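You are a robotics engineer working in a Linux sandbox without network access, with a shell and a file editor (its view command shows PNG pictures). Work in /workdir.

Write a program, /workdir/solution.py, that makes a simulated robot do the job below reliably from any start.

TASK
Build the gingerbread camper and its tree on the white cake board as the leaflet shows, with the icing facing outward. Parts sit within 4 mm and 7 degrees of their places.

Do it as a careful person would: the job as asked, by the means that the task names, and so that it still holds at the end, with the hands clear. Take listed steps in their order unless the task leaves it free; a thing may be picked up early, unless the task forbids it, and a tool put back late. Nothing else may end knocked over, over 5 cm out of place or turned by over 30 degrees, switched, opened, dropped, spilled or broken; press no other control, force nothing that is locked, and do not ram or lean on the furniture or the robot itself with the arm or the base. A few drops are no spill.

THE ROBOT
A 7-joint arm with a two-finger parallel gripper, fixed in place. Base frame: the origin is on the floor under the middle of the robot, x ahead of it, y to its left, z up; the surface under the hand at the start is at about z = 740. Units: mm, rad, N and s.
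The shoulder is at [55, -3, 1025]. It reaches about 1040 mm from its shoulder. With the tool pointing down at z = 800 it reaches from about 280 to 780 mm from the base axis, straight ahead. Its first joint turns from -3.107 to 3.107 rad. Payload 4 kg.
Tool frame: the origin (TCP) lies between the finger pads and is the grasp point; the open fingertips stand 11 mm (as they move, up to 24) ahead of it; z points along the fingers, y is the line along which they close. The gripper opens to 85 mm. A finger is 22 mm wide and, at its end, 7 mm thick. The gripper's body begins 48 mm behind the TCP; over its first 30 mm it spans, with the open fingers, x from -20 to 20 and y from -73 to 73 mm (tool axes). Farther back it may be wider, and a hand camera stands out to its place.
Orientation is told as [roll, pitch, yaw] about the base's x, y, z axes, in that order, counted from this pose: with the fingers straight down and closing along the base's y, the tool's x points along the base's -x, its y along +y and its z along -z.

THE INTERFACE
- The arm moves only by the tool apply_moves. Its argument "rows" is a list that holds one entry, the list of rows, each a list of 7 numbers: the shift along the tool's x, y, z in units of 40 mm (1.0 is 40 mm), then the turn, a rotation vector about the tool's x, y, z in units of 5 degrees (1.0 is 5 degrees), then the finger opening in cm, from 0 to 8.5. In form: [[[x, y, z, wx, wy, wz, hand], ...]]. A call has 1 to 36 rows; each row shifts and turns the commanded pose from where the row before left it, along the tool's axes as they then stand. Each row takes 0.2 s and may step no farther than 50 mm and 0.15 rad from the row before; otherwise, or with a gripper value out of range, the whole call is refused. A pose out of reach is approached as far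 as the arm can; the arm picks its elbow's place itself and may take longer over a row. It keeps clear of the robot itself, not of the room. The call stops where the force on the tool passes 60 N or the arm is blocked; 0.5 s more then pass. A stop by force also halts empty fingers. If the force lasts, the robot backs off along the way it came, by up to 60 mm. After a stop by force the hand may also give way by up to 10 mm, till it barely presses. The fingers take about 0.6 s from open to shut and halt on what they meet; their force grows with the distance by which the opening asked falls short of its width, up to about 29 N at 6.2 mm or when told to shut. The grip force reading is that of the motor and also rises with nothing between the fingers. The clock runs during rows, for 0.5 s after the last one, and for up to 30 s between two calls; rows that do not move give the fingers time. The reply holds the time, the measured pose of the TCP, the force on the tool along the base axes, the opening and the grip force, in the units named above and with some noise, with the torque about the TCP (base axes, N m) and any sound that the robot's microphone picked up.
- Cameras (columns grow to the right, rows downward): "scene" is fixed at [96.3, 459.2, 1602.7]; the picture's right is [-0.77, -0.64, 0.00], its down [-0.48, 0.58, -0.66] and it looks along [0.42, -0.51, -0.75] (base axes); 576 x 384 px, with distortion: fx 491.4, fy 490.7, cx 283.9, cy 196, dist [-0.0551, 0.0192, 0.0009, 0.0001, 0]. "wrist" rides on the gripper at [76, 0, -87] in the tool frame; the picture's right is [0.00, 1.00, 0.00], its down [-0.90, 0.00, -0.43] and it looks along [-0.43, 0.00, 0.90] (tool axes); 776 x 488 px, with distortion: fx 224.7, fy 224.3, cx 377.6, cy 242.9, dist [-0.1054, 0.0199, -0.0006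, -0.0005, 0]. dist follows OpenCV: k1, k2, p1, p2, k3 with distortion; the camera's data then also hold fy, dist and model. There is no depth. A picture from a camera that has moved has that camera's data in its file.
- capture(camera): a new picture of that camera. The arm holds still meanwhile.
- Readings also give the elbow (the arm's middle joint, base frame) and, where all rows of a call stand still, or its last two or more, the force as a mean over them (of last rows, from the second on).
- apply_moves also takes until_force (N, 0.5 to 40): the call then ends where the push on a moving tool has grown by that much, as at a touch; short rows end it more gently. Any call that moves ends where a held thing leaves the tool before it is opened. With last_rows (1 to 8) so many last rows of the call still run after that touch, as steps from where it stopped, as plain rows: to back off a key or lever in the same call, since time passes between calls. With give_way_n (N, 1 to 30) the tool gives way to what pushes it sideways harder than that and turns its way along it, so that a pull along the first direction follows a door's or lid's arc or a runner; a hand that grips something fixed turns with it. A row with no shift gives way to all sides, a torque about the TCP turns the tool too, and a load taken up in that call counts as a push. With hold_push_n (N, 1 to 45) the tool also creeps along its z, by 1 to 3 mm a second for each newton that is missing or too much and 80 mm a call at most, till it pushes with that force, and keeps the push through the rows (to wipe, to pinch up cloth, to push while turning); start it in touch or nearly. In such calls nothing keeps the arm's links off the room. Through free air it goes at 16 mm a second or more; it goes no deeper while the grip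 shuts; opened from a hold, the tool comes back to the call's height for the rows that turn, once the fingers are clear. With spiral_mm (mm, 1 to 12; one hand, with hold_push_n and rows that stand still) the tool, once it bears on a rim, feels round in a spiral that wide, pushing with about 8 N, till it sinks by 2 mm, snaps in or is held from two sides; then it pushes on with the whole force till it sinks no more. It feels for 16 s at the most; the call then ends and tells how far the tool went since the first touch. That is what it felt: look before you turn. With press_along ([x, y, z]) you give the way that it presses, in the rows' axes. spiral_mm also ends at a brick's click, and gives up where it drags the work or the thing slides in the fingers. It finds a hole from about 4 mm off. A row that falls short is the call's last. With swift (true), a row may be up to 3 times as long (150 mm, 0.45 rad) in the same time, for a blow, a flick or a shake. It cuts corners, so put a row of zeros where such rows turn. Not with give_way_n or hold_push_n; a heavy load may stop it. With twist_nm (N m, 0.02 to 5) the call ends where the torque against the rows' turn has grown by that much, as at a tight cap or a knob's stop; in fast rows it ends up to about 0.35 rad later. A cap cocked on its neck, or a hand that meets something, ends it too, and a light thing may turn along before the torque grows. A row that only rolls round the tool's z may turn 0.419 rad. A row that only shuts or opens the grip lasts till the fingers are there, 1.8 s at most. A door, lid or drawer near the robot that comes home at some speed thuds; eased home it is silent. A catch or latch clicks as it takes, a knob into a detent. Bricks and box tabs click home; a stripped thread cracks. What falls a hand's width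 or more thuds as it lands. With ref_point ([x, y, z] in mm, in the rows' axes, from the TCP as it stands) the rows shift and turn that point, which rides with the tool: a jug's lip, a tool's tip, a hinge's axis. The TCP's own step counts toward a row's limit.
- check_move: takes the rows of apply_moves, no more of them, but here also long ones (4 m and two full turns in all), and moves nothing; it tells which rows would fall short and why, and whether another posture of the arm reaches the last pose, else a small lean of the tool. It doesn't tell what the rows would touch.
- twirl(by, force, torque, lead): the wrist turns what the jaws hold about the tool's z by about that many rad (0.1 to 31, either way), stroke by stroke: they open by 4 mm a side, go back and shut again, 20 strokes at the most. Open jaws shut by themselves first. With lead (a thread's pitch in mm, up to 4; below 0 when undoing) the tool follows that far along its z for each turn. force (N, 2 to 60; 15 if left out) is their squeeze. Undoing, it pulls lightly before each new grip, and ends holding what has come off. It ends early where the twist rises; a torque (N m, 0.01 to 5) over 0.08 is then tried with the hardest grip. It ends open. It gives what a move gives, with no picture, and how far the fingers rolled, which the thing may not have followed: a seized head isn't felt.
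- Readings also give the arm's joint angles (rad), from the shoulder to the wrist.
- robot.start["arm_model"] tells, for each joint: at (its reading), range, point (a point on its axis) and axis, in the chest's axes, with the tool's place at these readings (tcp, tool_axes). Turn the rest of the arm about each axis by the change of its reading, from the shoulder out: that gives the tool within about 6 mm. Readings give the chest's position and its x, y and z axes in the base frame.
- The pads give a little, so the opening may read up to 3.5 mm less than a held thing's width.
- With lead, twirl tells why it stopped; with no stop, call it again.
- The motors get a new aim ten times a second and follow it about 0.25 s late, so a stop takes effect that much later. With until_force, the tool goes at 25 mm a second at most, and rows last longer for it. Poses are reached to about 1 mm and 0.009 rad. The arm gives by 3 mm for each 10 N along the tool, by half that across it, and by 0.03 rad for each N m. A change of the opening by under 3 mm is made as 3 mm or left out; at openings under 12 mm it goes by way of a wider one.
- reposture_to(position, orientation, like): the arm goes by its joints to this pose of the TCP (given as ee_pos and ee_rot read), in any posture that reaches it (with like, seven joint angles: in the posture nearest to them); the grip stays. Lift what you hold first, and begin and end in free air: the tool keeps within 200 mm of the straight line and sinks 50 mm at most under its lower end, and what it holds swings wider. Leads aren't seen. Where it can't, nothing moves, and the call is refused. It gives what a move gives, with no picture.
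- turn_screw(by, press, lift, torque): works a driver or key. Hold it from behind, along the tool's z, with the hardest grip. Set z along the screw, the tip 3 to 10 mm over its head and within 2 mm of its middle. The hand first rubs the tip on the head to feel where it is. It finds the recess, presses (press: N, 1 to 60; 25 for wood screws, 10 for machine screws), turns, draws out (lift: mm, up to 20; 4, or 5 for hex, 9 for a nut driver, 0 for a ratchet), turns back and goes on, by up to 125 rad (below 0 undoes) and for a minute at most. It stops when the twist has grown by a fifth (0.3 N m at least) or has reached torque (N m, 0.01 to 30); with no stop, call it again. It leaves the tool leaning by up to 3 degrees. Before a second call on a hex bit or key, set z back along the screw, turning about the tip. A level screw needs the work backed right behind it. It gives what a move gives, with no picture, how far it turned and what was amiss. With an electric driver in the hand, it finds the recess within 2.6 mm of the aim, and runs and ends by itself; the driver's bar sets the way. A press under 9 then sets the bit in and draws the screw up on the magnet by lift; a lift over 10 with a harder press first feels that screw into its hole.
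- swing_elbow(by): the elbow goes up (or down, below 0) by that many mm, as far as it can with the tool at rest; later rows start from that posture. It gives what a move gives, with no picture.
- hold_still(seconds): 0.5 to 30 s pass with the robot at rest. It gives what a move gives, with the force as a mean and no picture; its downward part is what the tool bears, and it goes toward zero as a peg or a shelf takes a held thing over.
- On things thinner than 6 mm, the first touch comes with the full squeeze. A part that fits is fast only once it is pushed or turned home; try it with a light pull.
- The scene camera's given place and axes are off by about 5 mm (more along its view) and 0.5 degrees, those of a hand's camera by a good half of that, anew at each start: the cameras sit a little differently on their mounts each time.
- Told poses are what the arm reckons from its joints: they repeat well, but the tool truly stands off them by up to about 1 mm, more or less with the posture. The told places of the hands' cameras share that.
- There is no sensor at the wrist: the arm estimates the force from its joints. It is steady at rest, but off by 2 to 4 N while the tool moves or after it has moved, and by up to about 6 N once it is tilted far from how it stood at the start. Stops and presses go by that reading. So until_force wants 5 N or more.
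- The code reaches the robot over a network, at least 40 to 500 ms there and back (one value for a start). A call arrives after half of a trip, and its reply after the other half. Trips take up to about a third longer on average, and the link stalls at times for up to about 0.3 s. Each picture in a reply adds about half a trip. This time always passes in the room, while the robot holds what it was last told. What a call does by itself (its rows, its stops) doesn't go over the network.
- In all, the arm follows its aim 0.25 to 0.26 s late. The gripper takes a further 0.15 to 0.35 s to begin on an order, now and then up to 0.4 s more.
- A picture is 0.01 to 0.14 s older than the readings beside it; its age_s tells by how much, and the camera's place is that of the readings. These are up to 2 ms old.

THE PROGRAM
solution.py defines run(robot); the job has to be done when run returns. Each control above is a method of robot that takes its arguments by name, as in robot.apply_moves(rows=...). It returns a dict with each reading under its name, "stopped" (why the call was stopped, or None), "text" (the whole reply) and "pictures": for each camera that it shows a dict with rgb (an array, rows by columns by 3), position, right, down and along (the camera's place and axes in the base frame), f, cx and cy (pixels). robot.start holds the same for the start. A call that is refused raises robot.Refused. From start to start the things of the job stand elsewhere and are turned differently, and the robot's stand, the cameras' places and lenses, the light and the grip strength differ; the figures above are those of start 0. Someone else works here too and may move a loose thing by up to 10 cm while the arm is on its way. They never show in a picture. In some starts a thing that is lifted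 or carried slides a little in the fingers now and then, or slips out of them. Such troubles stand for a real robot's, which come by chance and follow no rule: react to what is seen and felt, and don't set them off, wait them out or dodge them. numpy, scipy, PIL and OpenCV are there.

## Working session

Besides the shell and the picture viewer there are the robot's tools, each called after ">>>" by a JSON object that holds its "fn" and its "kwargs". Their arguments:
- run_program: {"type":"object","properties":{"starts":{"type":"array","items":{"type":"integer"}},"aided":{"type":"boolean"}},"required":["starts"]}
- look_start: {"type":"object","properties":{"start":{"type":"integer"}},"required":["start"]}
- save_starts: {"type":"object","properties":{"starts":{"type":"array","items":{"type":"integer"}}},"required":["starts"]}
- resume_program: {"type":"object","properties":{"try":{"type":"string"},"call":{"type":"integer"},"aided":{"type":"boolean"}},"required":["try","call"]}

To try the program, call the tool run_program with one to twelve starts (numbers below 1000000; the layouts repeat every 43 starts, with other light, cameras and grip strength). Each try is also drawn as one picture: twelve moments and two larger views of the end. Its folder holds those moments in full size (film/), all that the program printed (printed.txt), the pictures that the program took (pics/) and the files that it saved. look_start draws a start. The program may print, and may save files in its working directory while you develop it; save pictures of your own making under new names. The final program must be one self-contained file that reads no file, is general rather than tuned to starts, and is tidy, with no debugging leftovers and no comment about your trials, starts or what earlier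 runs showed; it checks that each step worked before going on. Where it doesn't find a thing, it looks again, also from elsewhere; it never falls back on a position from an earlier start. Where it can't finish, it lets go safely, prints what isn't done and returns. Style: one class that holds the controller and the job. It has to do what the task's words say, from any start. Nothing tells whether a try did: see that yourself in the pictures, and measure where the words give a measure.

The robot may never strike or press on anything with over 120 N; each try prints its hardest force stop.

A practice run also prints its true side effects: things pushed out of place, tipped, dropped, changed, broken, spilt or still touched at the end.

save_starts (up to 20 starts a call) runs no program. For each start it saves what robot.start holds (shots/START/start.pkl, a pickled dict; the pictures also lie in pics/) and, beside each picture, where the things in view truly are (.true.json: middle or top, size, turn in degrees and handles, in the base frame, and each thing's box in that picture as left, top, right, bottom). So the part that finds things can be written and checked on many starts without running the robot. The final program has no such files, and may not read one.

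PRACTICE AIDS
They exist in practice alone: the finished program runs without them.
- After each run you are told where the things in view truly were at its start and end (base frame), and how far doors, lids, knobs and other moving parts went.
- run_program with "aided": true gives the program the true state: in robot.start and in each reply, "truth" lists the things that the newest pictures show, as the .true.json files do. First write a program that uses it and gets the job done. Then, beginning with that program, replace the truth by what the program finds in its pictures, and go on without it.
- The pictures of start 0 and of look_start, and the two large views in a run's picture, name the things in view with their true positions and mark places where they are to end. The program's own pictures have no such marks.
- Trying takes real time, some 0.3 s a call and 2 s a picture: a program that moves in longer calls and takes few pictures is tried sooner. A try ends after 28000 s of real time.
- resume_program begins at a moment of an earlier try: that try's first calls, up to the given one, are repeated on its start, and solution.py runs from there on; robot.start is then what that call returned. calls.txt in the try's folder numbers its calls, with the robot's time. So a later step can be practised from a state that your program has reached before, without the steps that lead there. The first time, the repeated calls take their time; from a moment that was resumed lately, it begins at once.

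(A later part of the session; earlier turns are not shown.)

View /workdir/tmp/a.png

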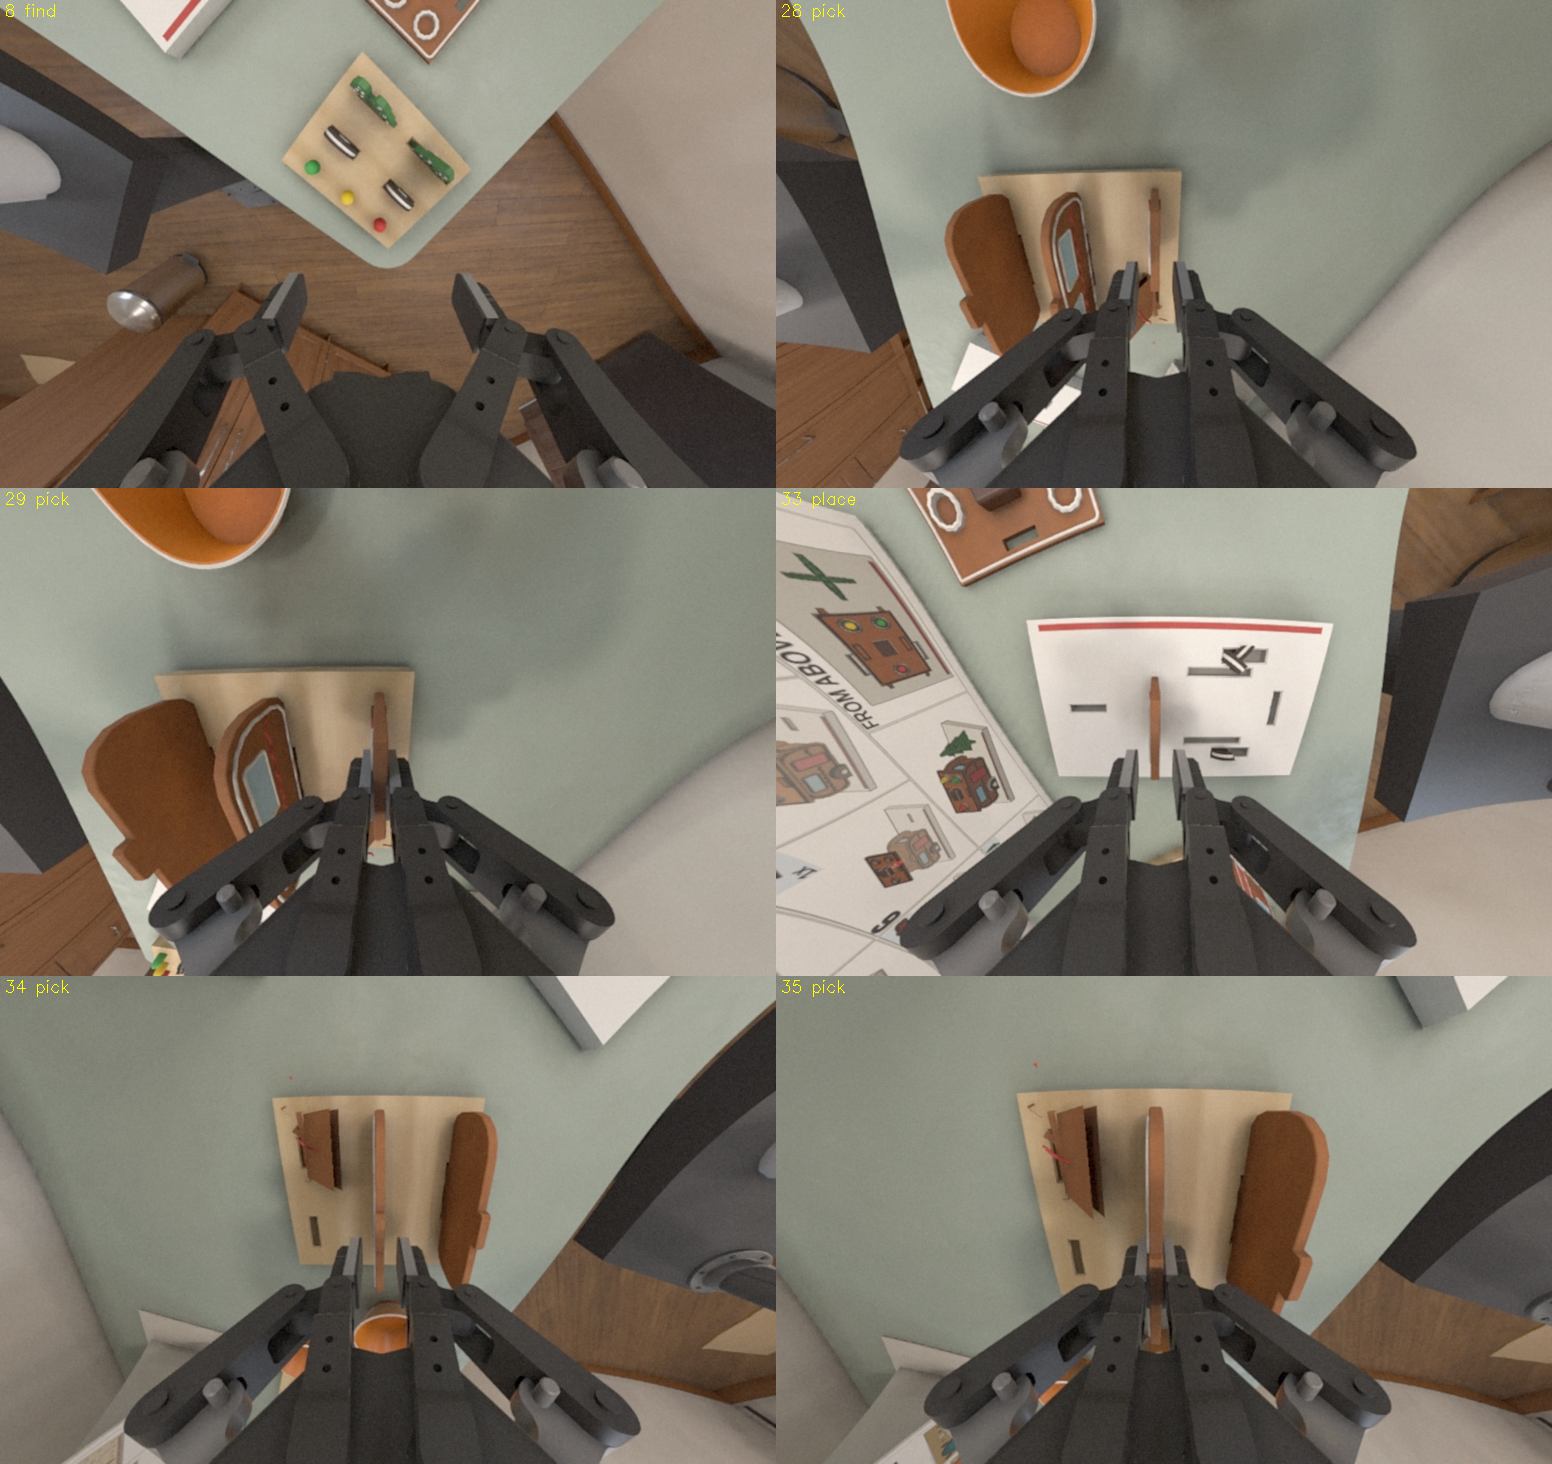

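```bash
cd /workdir; cat > solution.py <<'E'
def run(robot):
    def go(op, n=3, dz=0):
        r = robot.apply_moves(rows=[[[0,0,dz/40/n,0,0,0,op/10]]*n])
        extra=[l for l in r['text'].split('\n') if not l.startswith(('t:','ee_','wrist_f','ft_t','grip_w','finger_f','joint','elbow','chest','mean f'))]
        print(op, dz, 't', r['t'], 'w', r['grip_width'], 'f', r['finger_force'], r['wrist_force'], extra)
        return r
    print(robot.start['text'])
    for op in (14, 13, 12.5, 12, 11.5, 11.2, 11, 10.8, 10.6, 10.4, 10.2, 10, 9.5, 9, 8.5, 8, 7, 6, 5):
        go(18)
        r = go(op)
        r2 = go(op)
        if 'crash' in r['text'] + r2['text']:
            break
    robot.capture(camera='wrist')
E
```

```text
(no output)
```

>>> {"fn": "resume_program", "kwargs": {"try": "005_start0", "call": 28}}

```text
start 0: the program ran to its end; ended at 148 s after 55 calls; force stops 0; side effects: gb wheel0 broken; bit~0/0 is still touched; bit~0/3 is still touched; picture: runs/006_start0/film.png
truly, at the start (base frame, mm): slotted cake board middle [482.0, -109.0, 751.0], turned -18.0 degrees; door side cookie middle [454.0, 194.0, 801.0], turned -72.0 degrees; window side cookie middle [525.0, 218.0, 801.0], turned 108.0 degrees; end wall cookie middle [581.0, 287.0, 793.0], turned -72.0 degrees; chocolate wheel cookie middle [365.0, -360.0, 771.0], turned -93.0 degrees; end wall cookie middle [611.0, 196.0, 793.0], turned -72.0 degrees; chocolate wheel cookie middle [360.0, -452.0, 771.0], turned -93.0 degrees; roof cookie middle [569.0, -335.0, 751.0], turned 179.0 degrees; red gumdrop middle [314.0, -458.0, 772.0], turned -93.0 degrees; green gumdrop middle [321.0, -349.0, 772.0], turned -93.0 degrees; yellow gumdrop middle [318.0, -404.0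, 772.0], turned -93.0 degrees; forked tree cookie middle [420.0, -364.0, 792.0], turned -93.0 degrees; pointed tree cookie middle [415.0, -456.0, 796.0], turned -93.0 degrees; small cookie holder middle [373.0, -407.0, 751.0], turned -93.0 degrees
truly, at the end (base frame, mm): slotted cake board middle [482.0, -109.0, 751.0], turned -18.0 degrees; door side cookie middle [454.0, 194.0, 801.0], turned -72.0 degrees; window side cookie middle [525.0, 218.0, 801.0], turned 108.0 degrees; end wall cookie middle [581.0, 287.0, 793.0], turned -72.0 degrees; chocolate wheel cookie middle [-8101.0, 1947.0, -60000.0], turned -93.0 degrees; end wall cookie middle [611.0, 196.0, 793.0], turned -72.0 degrees; chocolate wheel cookie middle [361.0, -452.0, 771.0], turned -94.0 degrees; roof cookie middle [569.0, -335.0, 751.0], turned 179.0 degrees; red gumdrop middle [315.0, -458.0, 772.0], turned -94.0 degrees; green gumdrop middle [322.0, -349.0, 772.0], turned -94.0 degrees; yellow gumdrop middle [318.0, -403.0, 772.0], turned -94.0 degrees; forked tree cookie middle [422.0, -364.0, 792.0], turned -94.0 degrees; pointed tree cookie middle [415.0, -456.0, 796.0], turned -94.0 degrees; small cookie holder middle [374.0, -407.0, 751.0], turned -94.0 degrees
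, 0.3] []
14 0 t 71.3 w 14.4 f 0.1 [0.0, -2.2, 0.4] []
18 0 t 72.6 w 18.2 f 0.1 [-0.1, -2.2, 0.4] []
13 0 t 74.2 w 13.4 f 0.1 [-0.1, -2.2, 0.3] []
13 0 t 75.5 w 13.4 f 0.0 [0.0, -2.2, 0.3] []
18 0 t 77.2 w 18.2 f 0.0 [0.0, -2.2, 0.3] []
12.5 0 t 78.8 w 12.5 f 0.0 [-0.1, -2.2, 0.3] []
12.5 0 t 80.1 w 12.5 f 0.0 [-0.1, -2.2, 0.2] []
18 0 t 81.7 w 18.2 f 0.0 [0.0, -2.3, 0.2] []
12 0 t 83.2 w 12.2 f 1.2 [-0.9, -2.0, 0.0] []
12 0 t 84.4 w 12.2 f 1.1 [-0.9, -2.1, -0.1] []
18 0 t 86.0 w 17.9 f 0.1 [0.1, -2.1, 0.0] []
11.5 0 t 87.7 w 12.2 f 0.1 [0.0, -2.1, 0.0] []
11.5 0 t 88.9 w 12.2 f 0.1 [-0.1, -2.1, 0.0] []
18 0 t 90.6 w 17.9 f 0.0 [0.0, -2.1, 0.0] []
11.2 0 t 92.2 w 11.5 f 1.1 [-1.4, -2.0, 0.1] []
11.2 0 t 93.4 w 11.5 f 1.5 [-1.5, -1.9, 0.1] []
18 0 t 95.1 w 17.6 f 0.1 [-0.2, -1.8, 0.1] []
11 0 t 96.8 w 11.5 f 1.7 [-2.6, -1.7, 0.1] []
11 0 t 98.0 w 11.5 f 2.1 [-2.7, -1.6, 0.1] []
18 0 t 99.7 w 18.2 f 0.1 [-0.8, -0.6, -1.0] []
10.8 0 t 101.4 w 11.5 f 1.3 [-1.4, -0.5, -0.9] []
10.8 0 t 102.6 w 11.5 f 0.2 [-1.4, -0.5, -1.0] []
18 0 t 104.2 w 17.6 f 0.0 [-0.8, -0.5, -1.1] []
10.6 0 t 105.9 w 11.2 f 1.9 [-1.6, -0.3, -0.5] []
10.6 0 t 107.2 w 11.2 f 2.1 [-1.6, -0.4, -0.6] []
18 0 t 108.8 w 17.9 f 0.1 [0.2, -0.3, -0.6] []
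10.4 0 t 110.5 w 11.2 f 2.4 [-1.5, -1.0, -0.6] []
10.4 0 t 111.7 w 11.2 f 2.6 [-1.4, -1.0, -0.8] []
18 0 t 113.2 w 17.9 f 0.0 [0.1, -1.3, -1.1] []
10.2 0 t 114.8 w 11.2 f 2.6 [-1.7, -1.4, -0.6] []
10.2 0 t 116.0 w 11.2 f 2.6 [-1.8, -1.4, -0.6] []
18 0 t 117.5 w 17.9 f 0.1 [-1.0, -1.1, -0.3] []
10 0 t 119.1 w 11.2 f 2.9 [-2.0, -0.8, -0.1] []
10 0 t 120.4 w 11.2 f 2.9 [-2.1, -0.7, -0.3] []
18 0 t 121.8 w 17.9 f 0.1 [-1.2, -0.7, -0.2] []
9.5 0 t 123.7 w 10.9 f 13.0 [-0.7, -1.0, -0.4] []
9.5 0 t 124.9 w 10.9 f 13.6 [-0.7, -1.0, -0.3] []
18 0 t 126.5 w 18.2 f 0.0 [-0.2, -1.0, -0.3] []
9 0 t 128.2 w 11.2 f 5.7 [-0.2, -1.0, -0.3] []
9 0 t 129.4 w 11.2 f 5.7 [-0.2, -1.0, -0.3] []
18 0 t 130.9 w 17.6 f 0.1 [-0.1, -1.0, -0.3] []
8.5 0 t 132.7 w 11.2 f 13.2 [-0.1, -1.1, -0.2] []
8.5 0 t 133.9 w 11.2 f 13.6 [-0.2, -1.1, -0.2] []
18 0 t 135.6 w 18.2 f 0.1 [-0.1, -1.1, -0.3] []
8 0 t 137.2 w 10.9 f 14.2 [-0.2, -1.1, -0.3] []
8 0 t 138.4 w 10.9 f 13.9 [-0.2, -1.1, -0.3] []
18 0 t 140.1 w 18.2 f 0.0 [-0.1, -0.9, -0.1] []
7 0 t 141.5 w 11.2 f 15.6 [0.2, -0.7, 0.3] []
7 0 t 142.8 w 11.2 f 15.0 [0.3, -0.9, 0.3] []
18 0 t 144.4 w 18.2 f 0.1 [0.8, -1.2, -1.2] []
6 0 t 146.6 w 13.4 f 28.4 [0.1, -1.8, -1.4] ['heard: crash']
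6 0 t 147.8 w 13.4 f 28.2 [0.0, -1.9, -1.4] []
```

```bash
cd /workdir; cat > solution.py <<'E'
def run(robot):
    def go(op, n=3, dz=0):
        r = robot.apply_moves(rows=[[[0,0,dz/40/n,0,0,0,op/10]]*n])
        extra=[l for l in r['text'].split('\n') if not l.startswith(('t:','ee_','wrist_f','ft_t','grip_w','finger_f','joint','elbow','chest','mean f'))]
        if op<14: print(op, 'w', r['grip_width'], 'f', r['finger_force'], r['wrist_force'], extra)
        return r
    for op in (8, 7.5, 7, 6.5, 6.5, 6,6,6, 5.5,5.5,5.5, 5,5,5, 4.5,4.5,4.5, 4,4,4, 3.5,3.5,3, 3,2.5,2,1.5,1):
        go(15)
        r = go(op)
        if 'crash' in r['text']:
            break
E
```

```text
(no output)
```

>>> {"fn": "resume_program", "kwargs": {"try": "005_start0", "call": 71}}

```text
start 0: the program ran to its end; ended at 182 s after 24 calls; force stops 0; side effects: gb wheel0 broken; gb end1 broken; gb wheel1 broken; picture: runs/007_start0/film.png
truly, at the start (base frame, mm): slotted cake board middle [482.0, -109.0, 751.0], turned -18.0 degrees; door side cookie middle [454.0, 194.0, 801.0], turned -72.0 degrees; window side cookie middle [525.0, 218.0, 801.0], turned 108.0 degrees; end wall cookie middle [581.0, 287.0, 793.0], turned -72.0 degrees; chocolate wheel cookie middle [365.0, -360.0, 771.0], turned -93.0 degrees; end wall cookie middle [611.0, 196.0, 793.0], turned -72.0 degrees; chocolate wheel cookie middle [360.0, -452.0, 771.0], turned -93.0 degrees; roof cookie middle [569.0, -335.0, 751.0], turned 179.0 degrees; red gumdrop middle [314.0, -458.0, 772.0], turned -93.0 degrees; green gumdrop middle [321.0, -349.0, 772.0], turned -93.0 degrees; yellow gumdrop middle [318.0, -404.0, 772.0], turned -93.0 degrees; forked tree cookie middle [420.0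, -364.0, 792.0], turned -93.0 degrees; pointed tree cookie middle [415.0, -456.0, 796.0], turned -93.0 degrees; small cookie holder middle [373.0, -407.0, 751.0], turned -93.0 degrees
truly, at the end (base frame, mm): slotted cake board middle [482.0, -109.0, 751.0], turned -18.0 degrees; door side cookie middle [454.0, 194.0, 801.0], turned -72.0 degrees; window side cookie middle [525.0, 218.0, 801.0], turned 108.0 degrees; end wall cookie middle [581.0, 287.0, 793.0], turned -72.0 degrees; chocolate wheel cookie middle [-8101.0, 1947.0, -60000.0], turned -94.0 degrees; end wall cookie middle [-8101.0, 2947.0, -59969.0], turned -71.0 degrees; chocolate wheel cookie middle [-8102.0, 3947.0, -60000.0], turned -93.0 degrees; roof cookie middle [569.0, -335.0, 751.0], turned 179.0 degrees; red gumdrop middle [315.0, -458.0, 772.0], turned -94.0 degrees; green gumdrop middle [322.0, -349.0, 772.0], turned -94.0 degrees; yellow gumdrop middle [319.0, -404.0, 772.0], turned -94.0 degrees; forked tree cookie middle [421.0, -364.0, 792.0], turned -94.0 degrees; pointed tree cookie middle [416.0, -456.0, 796.0], turned -94.0 degrees; large cookie holder middle [525.0, 218.0, 751.0], turned -72.0 degrees; camping bowl middle [445.0, 410.0, 764.0], turned -90.0 degrees; camping bowl middle [545.0, 515.0, 764.0], turned -90.0 degrees
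8 w 7.0 f 0.0 [-1.0, -0.7, -0.2] []
7.5 w 8.3 f 0.1 [-1.0, -0.7, -0.2] []
7 w 6.7 f 0.2 [-0.9, -0.7, -0.1] []
6.5 w 6.7 f 2.1 [-0.9, -0.8, -0.2] []
6.5 w 6.7 f 3.0 [-0.9, -0.7, -0.2] []
6 w 6.7 f 3.2 [-0.8, -0.8, -0.2] []
6 w 6.7 f 3.2 [-0.9, -0.7, -0.2] []
6 w 6.7 f 3.6 [-1.0, -0.7, -0.2] []
5.5 w 6.7 f 4.2 [-0.9, -0.7, -0.2] []
5.5 w 7.0 f 3.8 [0.2, -0.9, -0.3] []
5.5 w 7.0 f 3.5 [-0.1, -0.8, -0.5] []
5 w 0.0 f 2.6 [-0.1, -0.8, -0.5] ['heard: crash', 'stopped in row 2: the held thing left the tool; the commanded pose is now the measured one']
```

```bash
cd /workdir; cat > solution.py <<'E'
import numpy as np
def run(robot):
    def go(op, n=3, dz=0):
        r = robot.apply_moves(rows=[[[0,0,dz/40/n,0,0,0,op/10]]*n])
        return r
    go(20,6,-60)
    for a,b in ((15,6),(10,6),(25,6),(15,10),(30,24)):
        ws=[];fs=[];w0=[]
        for k in range(14):
            w0.append(go(a,1)['grip_width'])
            r = go(b,1); ws.append(r['grip_width']); fs.append(r['finger_force'])
        print(a,b,w0,ws,np.mean(ws).round(2),np.std(ws).round(2),fs)
    go(15)
    for op in (14,13,12,11,10,9,8.5,8,7.5,7,6.5,6,5.5,5):
        r=go(op,1); print(op,r['grip_width'],r['t'])
E
```

```text
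(no output)
```

>>> {"fn": "resume_program", "kwargs": {"try": "005_start0", "call": 71}}

```text
start 0: the program ran to its end; ended at 338 s after 156 calls; force stops 0; side effects: gb wheel0 broken; gb wheel1 broken; picture: runs/008_start0/film.png
truly, at the start (base frame, mm): slotted cake board middle [482.0, -109.0, 751.0], turned -18.0 degrees; door side cookie middle [454.0, 194.0, 801.0], turned -72.0 degrees; window side cookie middle [525.0, 218.0, 801.0], turned 108.0 degrees; end wall cookie middle [581.0, 287.0, 793.0], turned -72.0 degrees; chocolate wheel cookie middle [365.0, -360.0, 771.0], turned -93.0 degrees; end wall cookie middle [611.0, 196.0, 793.0], turned -72.0 degrees; chocolate wheel cookie middle [360.0, -452.0, 771.0], turned -93.0 degrees; roof cookie middle [569.0, -335.0, 751.0], turned 179.0 degrees; red gumdrop middle [314.0, -458.0, 772.0], turned -93.0 degrees; green gumdrop middle [321.0, -349.0, 772.0], turned -93.0 degrees; yellow gumdrop middle [318.0, -404.0, 772.0], turned -93.0 degrees; forked tree cookie middle [420.0, -364.0, 792.0], turned -93.0 degrees; pointed tree cookie middle [415.0, -456.0, 796.0], turned -93.0 degrees; small cookie holder middle [373.0, -407.0, 751.0], turned -93.0 degrees
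truly, at the end (base frame, mm): slotted cake board middle [482.0, -109.0, 751.0], turned -18.0 degrees; door side cookie middle [454.0, 194.0, 801.0], turned -72.0 degrees; window side cookie middle [525.0, 218.0, 801.0], turned 108.0 degrees; end wall cookie middle [581.0, 287.0, 793.0], turned -72.0 degrees; chocolate wheel cookie middle [-8101.0, 1947.0, -60000.0], turned -94.0 degrees; end wall cookie middle [611.0, 196.0, 793.0], turned -72.0 degrees; chocolate wheel cookie middle [-8102.0, 3947.0, -60000.0], turned -93.0 degrees; roof cookie middle [569.0, -335.0, 751.0], turned 179.0 degrees; large cookie holder middle [525.0, 218.0, 751.0], turned -72.0 degrees; camping bowl middle [445.0, 410.0, 764.0], turned -90.0 degrees; camping bowl middle [545.0, 515.0, 764.0], turned -90.0 degrees; leaflet middle [787.0, -144.0, 873.0], turned -89.0 degrees
15 6 [14.4, 15.4, 15.4, 14.7, 14.4, 15.4, 15.7, 14.7, 14.7, 15.4, 15.4, 15.4, 14.4, 15.4] [5.1, 6.4, 6.7, 5.8, 5.1, 6.4, 6.7, 6.1, 6.1, 6.1, 6.4, 6.4, 5.1, 6.4] 6.06 0.55 [0.0, 0.1, 0.0, 0.1, 0.2, 0.0, 0.1, 0.1, 0.0, 0.1, 0.1, 0.1, 0.1, 0.1]
10 6 [9.3, 10.2, 9.9, 9.9, 9.9, 9.9, 10.2, 9.9, 9.3, 9.9, 9.9, 9.9, 9.3, 9.9] [6.4, 6.7, 6.1, 6.7, 6.1, 6.4, 6.7, 6.7, 6.7, 6.1, 6.1, 6.4, 6.1, 6.4] 6.4 0.25 [0.0, 0.1, 0.0, 0.1, 0.1, 0.0, 0.1, 0.0, 0.1, 0.0, 0.0, 0.1, 0.1, 0.1]
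25 6 [25.3, 25.0, 25.0, 25.0, 25.6, 25.0, 25.0, 25.0, 25.0, 25.6, 25.0, 25.0, 25.0, 25.0] [6.7, 5.8, 5.8, 5.8, 6.7, 6.1, 5.8, 5.8, 5.8, 6.7, 6.1, 6.1, 5.8, 5.8] 6.06 0.36 [0.1, 0.1, 0.1, 0.0, 0.1, 0.1, 0.0, 0.1, 0.1, 0.1, 0.1, 0.2, 0.1, 0.0]
15 10 [14.7, 15.4, 15.4, 15.4, 15.4, 15.4, 15.4, 15.4, 15.4, 15.4, 15.4, 15.4, 15.4, 15.4] [9.3, 10.2, 10.2, 10.2, 10.2, 10.2, 10.2, 10.2, 10.2, 10.2, 10.2, 10.2, 10.2, 10.2] 10.14 0.23 [0.0, 0.0, 0.1, 0.1, 0.0, 0.1, 0.0, 0.2, 0.1, 0.2, 0.0, 0.1, 0.0, 0.0]
30 24 [30.4, 30.4, 30.4, 30.4, 30.4, 30.4, 30.4, 30.4, 30.4, 30.4, 30.4, 30.4, 30.4, 30.4] [24.3, 24.3, 24.3, 24.3, 24.3, 24.3, 24.3, 24.3, 24.3, 24.3, 24.3, 24.3, 24.3, 24.3] 24.3 0.0 [0.0, 0.0, 0.0, 0.0, 0.1, 0.0, 0.1, 0.0, 0.0, 0.0, 0.0, 0.1, 0.1, 0.1]
14 15.4 323.4
13 12.5 324.7
12 12.5 325.6
11 10.9 327.3
10 10.9 328.1
9 9.9 329.5
8.5 9.9 330.4
8 7.0 331.8
7.5 7.0 332.6
7 7.0 333.5
6.5 7.0 334.4
6 7.0 335.2
5.5 7.0 336.0
5 3.8 337.8
```

```bash
cd /workdir; cat > solution.py <<'E'
import numpy as np
def run(robot):
    def go(op, n=3, dz=0):
        r = robot.apply_moves(rows=[[[0,0,dz/40/n,0,0,0,op/10]]*n])
        return r
    go(12,3,-4)
    for op in (7,6.7,6.5,6.5,6.3,6.3,6,6,6,5.7,5.7,5.5,5.5):
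        w0=go(11,1)['grip_width']
        r=go(op,1); z0=r['ee_pos'][2]; f0=r['wrist_force'][2]
        out=[]
        txt=r['text']
        for k in range(4):
            q=go(op,2,2); out.append((round(z0-q['ee_pos'][2],1),round(q['wrist_force'][2]-f0,1),q['finger_force'])); txt+=q['text']
            if q['wrist_force'][2]-f0>14: break
        print(op,w0,r['grip_width'],r['finger_force'],out,'crash' in txt)
        if 'crash' in txt: break
        go(op,2,-max(0,q['wrist_force'][2]-f0)*0.3)
        go(11,1); go(11,3,-2*len(out)+max(0,q['wrist_force'][2]-f0)*0.3)
E
```

```text
(no output)
```

>>> {"fn": "resume_program", "kwargs": {"try": "005_start0", "call": 71}}

```text
start 0: the program ran to its end; ended at 272 s after 118 calls; force stops 0; side effects: gb wheel0 broken; gb wheel1 broken; picture: runs/009_start0/film.png
truly, at the start (base frame, mm): slotted cake board middle [482.0, -109.0, 751.0], turned -18.0 degrees; door side cookie middle [454.0, 194.0, 801.0], turned -72.0 degrees; window side cookie middle [525.0, 218.0, 801.0], turned 108.0 degrees; end wall cookie middle [581.0, 287.0, 793.0], turned -72.0 degrees; chocolate wheel cookie middle [365.0, -360.0, 771.0], turned -93.0 degrees; end wall cookie middle [611.0, 196.0, 793.0], turned -72.0 degrees; chocolate wheel cookie middle [360.0, -452.0, 771.0], turned -93.0 degrees; roof cookie middle [569.0, -335.0, 751.0], turned 179.0 degrees; red gumdrop middle [314.0, -458.0, 772.0], turned -93.0 degrees; green gumdrop middle [321.0, -349.0, 772.0], turned -93.0 degrees; yellow gumdrop middle [318.0, -404.0, 772.0], turned -93.0 degrees; forked tree cookie middle [420.0, -364.0, 792.0], turned -93.0 degrees; pointed tree cookie middle [415.0, -456.0, 796.0], turned -93.0 degrees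; small cookie holder middle [373.0, -407.0, 751.0], turned -93.0 degrees
truly, at the end (base frame, mm): slotted cake board middle [482.0, -109.0, 751.0], turned -18.0 degrees; door side cookie middle [454.0, 194.0, 801.0], turned -72.0 degrees; window side cookie middle [525.0, 218.0, 801.0], turned 108.0 degrees; end wall cookie middle [581.0, 287.0, 793.0], turned -72.0 degrees; chocolate wheel cookie middle [-8101.0, 1947.0, -60000.0], turned -94.0 degrees; end wall cookie middle [612.0, 197.0, 793.0], turned -71.0 degrees; chocolate wheel cookie middle [-8102.0, 3947.0, -60000.0], turned -93.0 degrees; roof cookie middle [569.0, -335.0, 751.0], turned 179.0 degrees; red gumdrop middle [315.0, -458.0, 772.0], turned -94.0 degrees; green gumdrop middle [322.0, -349.0, 772.0], turned -94.0 degrees; yellow gumdrop middle [319.0, -404.0, 772.0], turned -94.0 degrees; forked tree cookie middle [421.0, -364.0, 792.0], turned -94.0 degrees; large cookie holder middle [525.0, 218.0, 751.0], turned -72.0 degrees; camping bowl middle [445.0, 410.0, 764.0], turned -90.0 degrees; camping bowl middle [545.0, 515.0, 764.0], turned -90.0 degrees; leaflet middle [787.0, -144.0, 873.0], turned -89.0 degrees
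7 11.5 7.0 0.0 [(1.9, 0.5, 0.1), (4.0, 0.6, 0.0), (5.9, 0.3, 0.0), (7.9, 1.5, 0.1)] False
6.7 11.2 7.0 1.2 [(1.2, 1.5, 1.3), (3.5, 1.9, 1.4), (4.8, 1.8, 1.3), (7.5, 2.0, 1.5)] False
6.5 10.9 6.7 3.0 [(0.0, 3.3, 2.2), (1.5, 5.3, 3.4), (3.5, 5.4, 3.0), (5.5, 4.3, 2.9)] False
6.5 10.9 6.7 1.9 [(0.7, 3.1, 1.3), (2.8, 3.3, 2.1), (4.3, 3.9, 1.8), (6.7, 4.0, 2.0)] False
6.3 10.9 6.7 2.9 [(0.1, 2.8, 2.6), (0.7, 3.2, 2.8), (3.1, 4.5, 3.3), (4.7, 4.2, 3.3)] False
6.3 10.9 6.7 3.1 [(0.1, 3.6, 2.8), (0.0, 5.2, 2.8), (2.4, 5.6, 3.6), (4.5, 5.2, 3.7)] False
6 10.9 6.7 3.3 [(0.4, 3.9, 3.4), (0.5, 5.5, 3.5), (3.2, 4.6, 4.2), (4.9, 4.0, 3.1)] False
6 10.9 6.7 3.3 [(0.1, 3.3, 2.7), (0.5, 5.2, 3.4), (1.9, 5.1, 3.0), (3.7, 5.6, 3.9)] False
6 10.9 6.7 3.2 [(0.4, 3.3, 3.3), (0.4, 4.8, 3.3), (2.4, 5.0, 3.2), (4.3, 5.7, 3.9)] False
5.7 10.9 6.7 3.4 [(0.0, 3.2, 3.8), (0.4, 6.5, 4.5), (3.0, 5.0, 4.0), (3.6, 5.5, 3.8)] False
5.7 10.9 6.7 3.5 [(0.3, 3.1, 3.8), (0.3, 4.3, 3.4), (1.6, 5.8, 4.0), (3.9, 5.6, 4.0)] False
5.5 10.9 6.7 3.3 [(0.1, 3.7, 3.2), (0.5, 6.1, 4.2), (2.1, 6.1, 3.9), (3.9, 5.7, 3.9)] False
5.5 10.9 6.7 2.8 [(0.1, 3.4, 2.9), (0.7, 5.6, 3.6), (2.2, 6.6, 3.8), (4.1, 7.5, 3.9)] False
```

```bash
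cd /workdir; cat > solution.py <<'E'
import numpy as np
def run(robot):
    def go(op, n=1, dz=0):
        r = robot.apply_moves(rows=[[[0,0,dz/40/n,0,0,0,op/10]]*n])
        return r
    for op in (5.4,5.3,5.2,5.1,5.0,5.0,4.9,4.8,4.7,4.6,4.5,4.4,4.2,4,3.5,3,2.5,2):
        w0=go(11,1)['grip_width']
        r=go(op,1); q=go(op,3)
        print(op,w0,r['grip_width'],r['finger_force'],q['finger_force'],'crash' in r['text']+q['text'])
        if 'crash' in r['text']+q['text']: break
    go(20,6,-70)
    rng=np.random.default_rng(0)
    for a in (9.5,10,11,12,13,15,18):
        ws=[];w0=[]
        for k in range(12):
            go(21+rng.uniform(-2,2))
            w0.append(go(a,1)['grip_width'])
            r = go(6.2,1); ws.append(r['grip_width'])
        print(a,w0,ws,np.mean(ws).round(2),np.std(ws).round(2))
E
```

```text
(no output)
```

>>> {"fn": "resume_program", "kwargs": {"try": "005_start0", "call": 71}}

```text
start 0: the program ran to its end; ended at 469 s after 259 calls; force stops 0; side effects: gb wheel0 broken; gb end1 broken; gb wheel1 broken; picture: runs/010_start0/film.png
truly, at the start (base frame, mm): slotted cake board middle [482.0, -109.0, 751.0], turned -18.0 degrees; door side cookie middle [454.0, 194.0, 801.0], turned -72.0 degrees; window side cookie middle [525.0, 218.0, 801.0], turned 108.0 degrees; end wall cookie middle [581.0, 287.0, 793.0], turned -72.0 degrees; chocolate wheel cookie middle [365.0, -360.0, 771.0], turned -93.0 degrees; end wall cookie middle [611.0, 196.0, 793.0], turned -72.0 degrees; chocolate wheel cookie middle [360.0, -452.0, 771.0], turned -93.0 degrees; roof cookie middle [569.0, -335.0, 751.0], turned 179.0 degrees; red gumdrop middle [314.0, -458.0, 772.0], turned -93.0 degrees; green gumdrop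 middle [321.0, -349.0, 772.0], turned -93.0 degrees; yellow gumdrop middle [318.0, -404.0, 772.0], turned -93.0 degrees; forked tree cookie middle [420.0, -364.0, 792.0], turned -93.0 degrees; pointed tree cookie middle [415.0, -456.0, 796.0], turned -93.0 degrees; small cookie holder middle [373.0, -407.0, 751.0], turned -93.0 degrees
truly, at the end (base frame, mm): slotted cake board middle [482.0, -109.0, 751.0], turned -18.0 degrees; door side cookie middle [454.0, 194.0, 801.0], turned -72.0 degrees; window side cookie middle [525.0, 218.0, 801.0], turned 108.0 degrees; end wall cookie middle [581.0, 287.0, 793.0], turned -72.0 degrees; chocolate wheel cookie middle [-8101.0, 1947.0, -60000.0], turned -94.0 degrees; end wall cookie middle [-8101.0, 2947.0, -59969.0], turned -71.0 degrees; chocolate wheel cookie middle [-8102.0, 3947.0, -60000.0], turned -93.0 degrees; roof cookie middle [569.0, -335.0, 751.0], turned 179.0 degrees; large cookie holder middle [525.0, 218.0, 751.0], turned -72.0 degrees; camping bowl middle [445.0, 410.0, 764.0], turned -90.0 degrees; camping bowl middle [545.0, 515.0, 764.0], turned -90.0 degrees; leaflet middle [787.0, -144.0, 873.0], turned -89.0 degrees
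5.4 10.2 7.0 4.3 3.8 False
5.3 10.9 0.0 0.1 0.0 True
9.5 [9.9, 9.9, 9.9, 9.3, 9.3, 9.3, 9.0, 9.9, 9.9, 9.0, 9.3, 9.0] [7.0, 6.4, 6.4, 6.7, 5.8, 6.4, 6.1, 6.1, 6.4, 5.8, 5.8, 6.1] 6.25 0.36
10 [9.9, 9.9, 10.2, 9.9, 9.9, 9.9, 9.9, 9.6, 9.3, 9.3, 9.3, 9.9] [6.1, 6.4, 6.7, 6.1, 6.7, 6.1, 5.8, 5.8, 6.4, 6.7, 6.7, 5.8] 6.28 0.36
11 [10.2, 11.2, 11.2, 10.9, 10.9, 11.2, 10.9, 10.9, 11.2, 11.2, 11.2, 10.9] [7.0, 6.4, 6.7, 5.8, 5.1, 6.7, 5.8, 6.1, 6.1, 6.4, 6.7, 5.8] 6.22 0.51
12 [11.5, 12.5, 11.5, 12.5, 11.5, 12.2, 12.5, 11.5, 11.5, 12.2, 12.2, 12.5] [5.1, 6.4, 5.1, 6.4, 7.0, 6.4, 6.7, 5.8, 7.0, 6.1, 6.4, 6.7] 6.26 0.61
13 [12.8, 12.8, 12.5, 13.1, 13.1, 13.1, 12.8, 12.8, 12.8, 13.1, 12.8, 12.8] [5.8, 5.8, 7.0, 6.1, 6.4, 6.7, 5.8, 5.8, 5.1, 6.7, 5.8, 5.1] 6.01 0.58
15 [15.4, 14.7, 15.4, 14.7, 14.4, 15.4, 14.4, 14.7, 15.4, 15.4, 14.4, 15.4] [6.7, 5.1, 6.7, 5.8, 5.1, 6.4, 7.0, 6.1, 6.4, 6.4, 7.0, 6.1] 6.23 0.61
18 [17.9, 18.2, 17.6, 17.9, 18.2, 17.9, 17.6, 17.6, 18.2, 18.2, 17.9, 17.9] [6.4, 6.4, 5.1, 6.4, 6.7, 5.8, 5.8, 5.1, 6.4, 7.0, 6.1, 6.4] 6.13 0.56
```

```bash
cd /workdir; cat > solution.py <<'E'
import numpy as np
def run(robot):
    def go(op, n=1, dz=0):
        r = robot.apply_moves(rows=[[[0,0,dz/40/n,0,0,0,op/10]]*n])
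        return r
    rng=np.random.default_rng(0)
    for op,n in ((6.6,30),(6.3,60),(6.0,60),(5.7,60),(5.5,40)):
        fs=[];ws=[]
        for k in range(n):
            a=(10,12,15,20)[k%4]+rng.uniform(-.5,.5)
            go(a,1)
            r=go(op,1); fs.append(r['finger_force']); ws.append(r['grip_width'])
            if 'crash' in r['text']: break
        print(op,len(fs),'crash' in r['text'],sorted(set(ws)))
        for j in range(4): print('   ',sorted(fs[j::4]))
        if 'crash' in r['text']: break
E
```

```text
(no output)
```

>>> {"fn": "resume_program", "kwargs": {"try": "005_start0", "call": 71}}

```text
start 0: the program ran to its end; ended at 551 s after 326 calls; force stops 0; side effects: gb wheel0 broken; gb end1 broken; gb wheel1 broken; picture: runs/011_start0/film.png
truly, at the start (base frame, mm): slotted cake board middle [482.0, -109.0, 751.0], turned -18.0 degrees; door side cookie middle [454.0, 194.0, 801.0], turned -72.0 degrees; window side cookie middle [525.0, 218.0, 801.0], turned 108.0 degrees; end wall cookie middle [581.0, 287.0, 793.0], turned -72.0 degrees; chocolate wheel cookie middle [365.0, -360.0, 771.0], turned -93.0 degrees; end wall cookie middle [611.0, 196.0, 793.0], turned -72.0 degrees; chocolate wheel cookie middle [360.0, -452.0, 771.0], turned -93.0 degrees; roof cookie middle [569.0, -335.0, 751.0], turned 179.0 degrees; red gumdrop middle [314.0, -458.0, 772.0], turned -93.0 degrees; green gumdrop middle [321.0, -349.0, 772.0], turned -93.0 degrees; yellow gumdrop middle [318.0, -404.0, 772.0], turned -93.0 degrees; forked tree cookie middle [420.0, -364.0, 792.0], turned -93.0 degrees; pointed tree cookie middle [415.0, -456.0, 796.0], turned -93.0 degrees; small cookie holder middle [373.0, -407.0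, 751.0], turned -93.0 degrees
truly, at the end (base frame, mm): slotted cake board middle [482.0, -109.0, 751.0], turned -18.0 degrees; door side cookie middle [454.0, 194.0, 801.0], turned -72.0 degrees; window side cookie middle [525.0, 218.0, 801.0], turned 108.0 degrees; end wall cookie middle [581.0, 287.0, 793.0], turned -72.0 degrees; chocolate wheel cookie middle [-8101.0, 1947.0, -60000.0], turned -94.0 degrees; end wall cookie middle [-8101.0, 2947.0, -59969.0], turned -72.0 degrees; chocolate wheel cookie middle [-8102.0, 3947.0, -60000.0], turned -93.0 degrees; roof cookie middle [569.0, -335.0, 751.0], turned 179.0 degrees; red gumdrop middle [315.0, -458.0, 772.0], turned -94.0 degrees; green gumdrop middle [322.0, -349.0, 772.0], turned -94.0 degrees; yellow gumdrop middle [319.0, -404.0, 772.0], turned -94.0 degrees; forked tree cookie middle [421.0, -364.0, 792.0], turned -94.0 degrees; pointed tree cookie middle [416.0, -456.0, 796.0], turned -94.0 degrees; large cookie holder middle [525.0, 218.0, 751.0], turned -72.0 degrees; camping bowl middle [445.0, 410.0, 764.0], turned -90.0 degrees; camping bowl middle [545.0, 515.0, 764.0], turned -90.0 degrees
6.6 30 False [6.7, 7.0, 7.7]
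    [0.0, 0.1, 0.1, 0.1, 1.2, 2.4, 2.7, 3.4]
    [0.0, 0.1, 0.2, 0.4, 0.5, 0.8, 2.6, 3.1]
    [0.0, 0.1, 2.0, 2.3, 2.4, 2.5, 3.4]
    [0.2, 0.9, 1.4, 2.7, 2.7, 2.9, 2.9]
6.3 60 False [6.7, 7.0]
    [0.1, 0.1, 0.1, 0.1, 0.3, 1.5, 2.2, 2.9, 3.4, 3.4, 3.6, 3.8, 3.9, 4.0, 4.4]
    [0.9, 0.9, 1.5, 1.9, 2.2, 2.6, 2.8, 2.8, 3.1, 3.1, 3.4, 3.5, 3.6, 3.7, 3.8]
    [2.4, 2.4, 2.8, 2.8, 3.0, 3.0, 3.2, 3.2, 3.3, 3.4, 3.4, 3.5, 3.5, 3.5, 3.5]
    [2.9, 3.1, 3.2, 3.2, 3.2, 3.3, 3.3, 3.3, 3.4, 3.4, 3.5, 3.6, 3.7, 3.8, 4.1]
6.0 60 False [6.7]
    [1.0, 2.7, 2.8, 2.9, 2.9, 3.0, 3.2, 3.2, 3.4, 3.5, 3.5, 3.6, 3.7, 4.1, 4.3]
    [2.6, 2.6, 2.7, 2.9, 3.0, 3.0, 3.0, 3.2, 3.3, 3.4, 3.5, 3.5, 3.7, 3.7, 4.0]
    [3.0, 3.1, 3.1, 3.2, 3.2, 3.2, 3.2, 3.3, 3.3, 3.3, 3.3, 3.4, 3.5, 3.8, 4.1]
    [2.6, 2.9, 3.0, 3.1, 3.1, 3.1, 3.2, 3.2, 3.4, 3.5, 3.5, 3.6, 3.6, 3.7, 3.9]
5.7 13 True [0.0, 6.7]
    [1.3, 3.1, 4.0, 4.3]
    [3.1, 3.5, 4.0]
    [3.2, 3.3, 3.4]
    [2.8, 3.5, 3.7]
```

```bash
cd /workdir; cat > solution.py <<'E'
import numpy as np
def run(robot):
    def go(op, n=1, y=0, z=0, wx=0, wz=0):
        r = robot.apply_moves(rows=[[[0,y/40/n,z/40/n,wx/5/n,0,wz/5/n,op/10]]*n])
        return r
    def show(tag,r):
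        print(tag,r['grip_width'],r['finger_force'],r['wrist_force'],r['ee_pos'],'CRASH' if 'crash' in r['text'] else '')
        if 'crash' in r['text']: raise SystemExit
    try:
        for kw in (dict(y=1.5),dict(y=-1.5),dict(wz=2),dict(wz=-2),dict(wx=2),dict(wx=-2),dict(y=3),dict(y=-3),dict(wz=4),dict(wz=-4),dict(wx=4),dict(wx=-4)):
            go(20); go(20,2,**kw)
            for k in range(2):
                show(str(kw),go(6.3)); go(20)
            go(20,2,**{k:-v for k,v in kw.items()})
        show('grip',go(6.3))
        for k in range(5): show('drag',go(6.3,2,y=2))
        for k in range(7): show('drag',go(6.3,2,y=-2))
    except SystemExit: pass
E
```

```text
(no output)
```

>>> {"fn": "resume_program", "kwargs": {"try": "005_start0", "call": 71}}

```text
start 0: the program ran to its end; ended at 250 s after 94 calls; force stops 0; side effects: gb wheel0 broken; gb end1 broken; gb wheel1 broken; picture: runs/012_start0/film.png
truly, at the start (base frame, mm): slotted cake board middle [482.0, -109.0, 751.0], turned -18.0 degrees; door side cookie middle [454.0, 194.0, 801.0], turned -72.0 degrees; window side cookie middle [525.0, 218.0, 801.0], turned 108.0 degrees; end wall cookie middle [581.0, 287.0, 793.0], turned -72.0 degrees; chocolate wheel cookie middle [365.0, -360.0, 771.0], turned -93.0 degrees; end wall cookie middle [611.0, 196.0, 793.0], turned -72.0 degrees; chocolate wheel cookie middle [360.0, -452.0, 771.0], turned -93.0 degrees; roof cookie middle [569.0, -335.0, 751.0], turned 179.0 degrees; red gumdrop middle [314.0, -458.0, 772.0], turned -93.0 degrees; green gumdrop middle [321.0, -349.0, 772.0], turned -93.0 degrees; yellow gumdrop middle [318.0, -404.0, 772.0], turned -93.0 degrees; forked tree cookie middle [420.0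, -364.0, 792.0], turned -93.0 degrees; pointed tree cookie middle [415.0, -456.0, 796.0], turned -93.0 degrees; small cookie holder middle [373.0, -407.0, 751.0], turned -93.0 degrees
truly, at the end (base frame, mm): slotted cake board middle [482.0, -109.0, 751.0], turned -18.0 degrees; door side cookie middle [455.0, 194.0, 801.0], turned -71.0 degrees; window side cookie middle [526.0, 218.0, 801.0], turned 109.0 degrees; end wall cookie middle [582.0, 288.0, 793.0], turned -71.0 degrees; chocolate wheel cookie middle [-8101.0, 1947.0, -60000.0], turned -94.0 degrees; end wall cookie middle [-8101.0, 2947.0, -59969.0], turned -71.0 degrees; chocolate wheel cookie middle [-8102.0, 3947.0, -60000.0], turned -93.0 degrees; roof cookie middle [569.0, -335.0, 751.0], turned 179.0 degrees; red gumdrop middle [315.0, -458.0, 772.0], turned -94.0 degrees; green gumdrop middle [322.0, -349.0, 772.0], turned -94.0 degrees; yellow gumdrop middle [319.0, -404.0, 772.0], turned -94.0 degrees; forked tree cookie middle [421.0, -364.0, 792.0], turned -94.0 degrees; pointed tree cookie middle [416.0, -456.0, 796.0], turned -94.0 degrees; large cookie holder middle [527.0, 219.0, 751.0], turned -71.0 degrees; camping bowl middle [445.0, 410.0, 764.0], turned -90.0 degrees; camping bowl middle [545.0, 515.0, 764.0], turned -90.0 degrees
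{'y': 1.5} 7.0 0.1 [1.4, -0.7, 0.2] [612.8, 196.4, 828.9] 
{'y': 1.5} 7.0 1.7 [-0.2, -0.8, 1.3] [612.8, 196.3, 829.0] 
{'y': -1.5} 6.7 2.8 [1.4, 0.0, -0.6] [609.9, 195.3, 828.9] 
{'y': -1.5} 6.7 2.9 [0.8, -0.1, -0.7] [610.1, 195.2, 829.1] 
{'wz': 2} 7.0 3.6 [-0.3, -1.8, 0.3] [610.7, 195.5, 829.2] 
{'wz': 2} 7.0 3.6 [-0.2, -1.7, -0.1] [610.7, 195.5, 829.2] 
{'wz': -2} 7.0 3.9 [-0.5, 0.7, -1.0] [611.6, 195.4, 829.8] 
{'wz': -2} 7.0 3.8 [-0.1, -0.6, -0.3] [611.5, 195.5, 829.3] 
{'wx': 2} 7.0 3.4 [1.5, 0.3, 0.5] [612.1, 196.0, 829.5] 
{'wx': 2} 7.0 3.5 [0.3, 0.0, -0.9] [612.1, 195.9, 829.6] 
{'wx': -2} 7.0 3.0 [-1.1, -1.2, -1.0] [611.0, 195.4, 829.2] 
{'wx': -2} 6.7 3.1 [-0.4, -1.0, -0.7] [610.9, 195.3, 829.3] 
{'y': 3} 7.0 3.6 [-2.6, -2.6, -0.4] [614.0, 196.2, 829.0] 
{'y': 3} 7.0 2.7 [-3.4, -1.4, -0.9] [613.6, 196.5, 828.8] 
{'y': -3} 7.0 3.5 [1.6, -0.9, -1.5] [609.3, 194.6, 828.6] 
{'y': -3} 7.0 1.9 [0.8, -1.7, -0.5] [609.3, 194.7, 828.5] 
{'wz': 4} 7.0 1.6 [0.8, -1.0, -0.6] [611.3, 196.0, 829.4] 
{'wz': 4} 7.0 3.0 [0.9, -1.1, -0.7] [611.3, 196.0, 829.4] 
{'wz': -4} 7.0 2.7 [-0.4, -0.2, 0.3] [611.1, 196.1, 829.3] 
{'wz': -4} 7.0 2.3 [-0.4, -0.3, 0.4] [611.1, 196.1, 829.3] 
{'wx': 4} 8.0 4.8 [1.2, -0.1, -0.2] [612.1, 195.8, 829.3] 
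{'wx': 4} 8.0 5.9 [1.8, -0.3, -1.6] [612.5, 195.9, 829.5] 
{'wx': -4} 7.0 17.5 [-1.7, -2.2, 0.8] [609.2, 194.8, 829.3] 
{'wx': -4} 7.0 19.2 [-3.0, -2.4, -0.3] [609.1, 194.7, 829.5] 
grip 7.0 0.8 [-0.4, -1.3, 0.1] [611.4, 195.7, 828.8] 
drag 6.7 1.5 [-0.3, -1.3, -0.6] [613.0, 196.3, 828.9] 
drag 8.0 3.6 [-2.5, -1.8, -0.3] [615.0, 196.9, 829.0] 
drag 8.3 4.3 [-2.9, -1.8, -0.5] [616.2, 197.3, 829.1] 
drag 8.0 6.9 [-2.9, -2.6, 0.6] [617.6, 197.9, 829.0] 
drag 9.0 8.3 [-3.8, -2.6, 1.1] [618.9, 198.2, 829.3] 
drag 8.3 6.8 [-2.3, -1.4, -0.6] [617.7, 197.8, 829.1] 
drag 7.7 4.7 [-1.3, -2.0, -1.7] [616.4, 197.3, 828.9] 
drag 7.0 4.2 [0.0, -1.1, -1.4] [615.4, 196.9, 828.7] 
drag 0.0 5.0 [0.2, -0.7, -2.0] [613.2, 196.3, 828.9] CRASH
```

```bash
cd /workdir; cat > solution.py <<'E'
import numpy as np
def run(robot):
    def go(op, n=1, y=0, z=0, wx=0, wz=0):
        r = robot.apply_moves(rows=[[[0,y/40/n,z/40/n,wx/5/n,0,wz/5/n,op/10]]*n])
        return r
    def show(tag,r):
        print(tag,r['t'],r['grip_width'],r['finger_force'],r['wrist_force'],r['ee_pos'][0],'CRASH' if 'crash' in r['text'] else '')
        if 'crash' in r['text']: raise SystemExit
    try:
        for op in (7.6,7.0,6.3):
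            go(20)
            show('grip',go(6.3))
            show('ask %g'%op,go(op))
            show('ask %g'%op,go(op,5))
            for s in (3,3,3,-3,-3,-3,-3,-3,-3,3,3,3): show('drag',go(op,2,y=s))
    except SystemExit: pass
E
```

```text
(no output)
```

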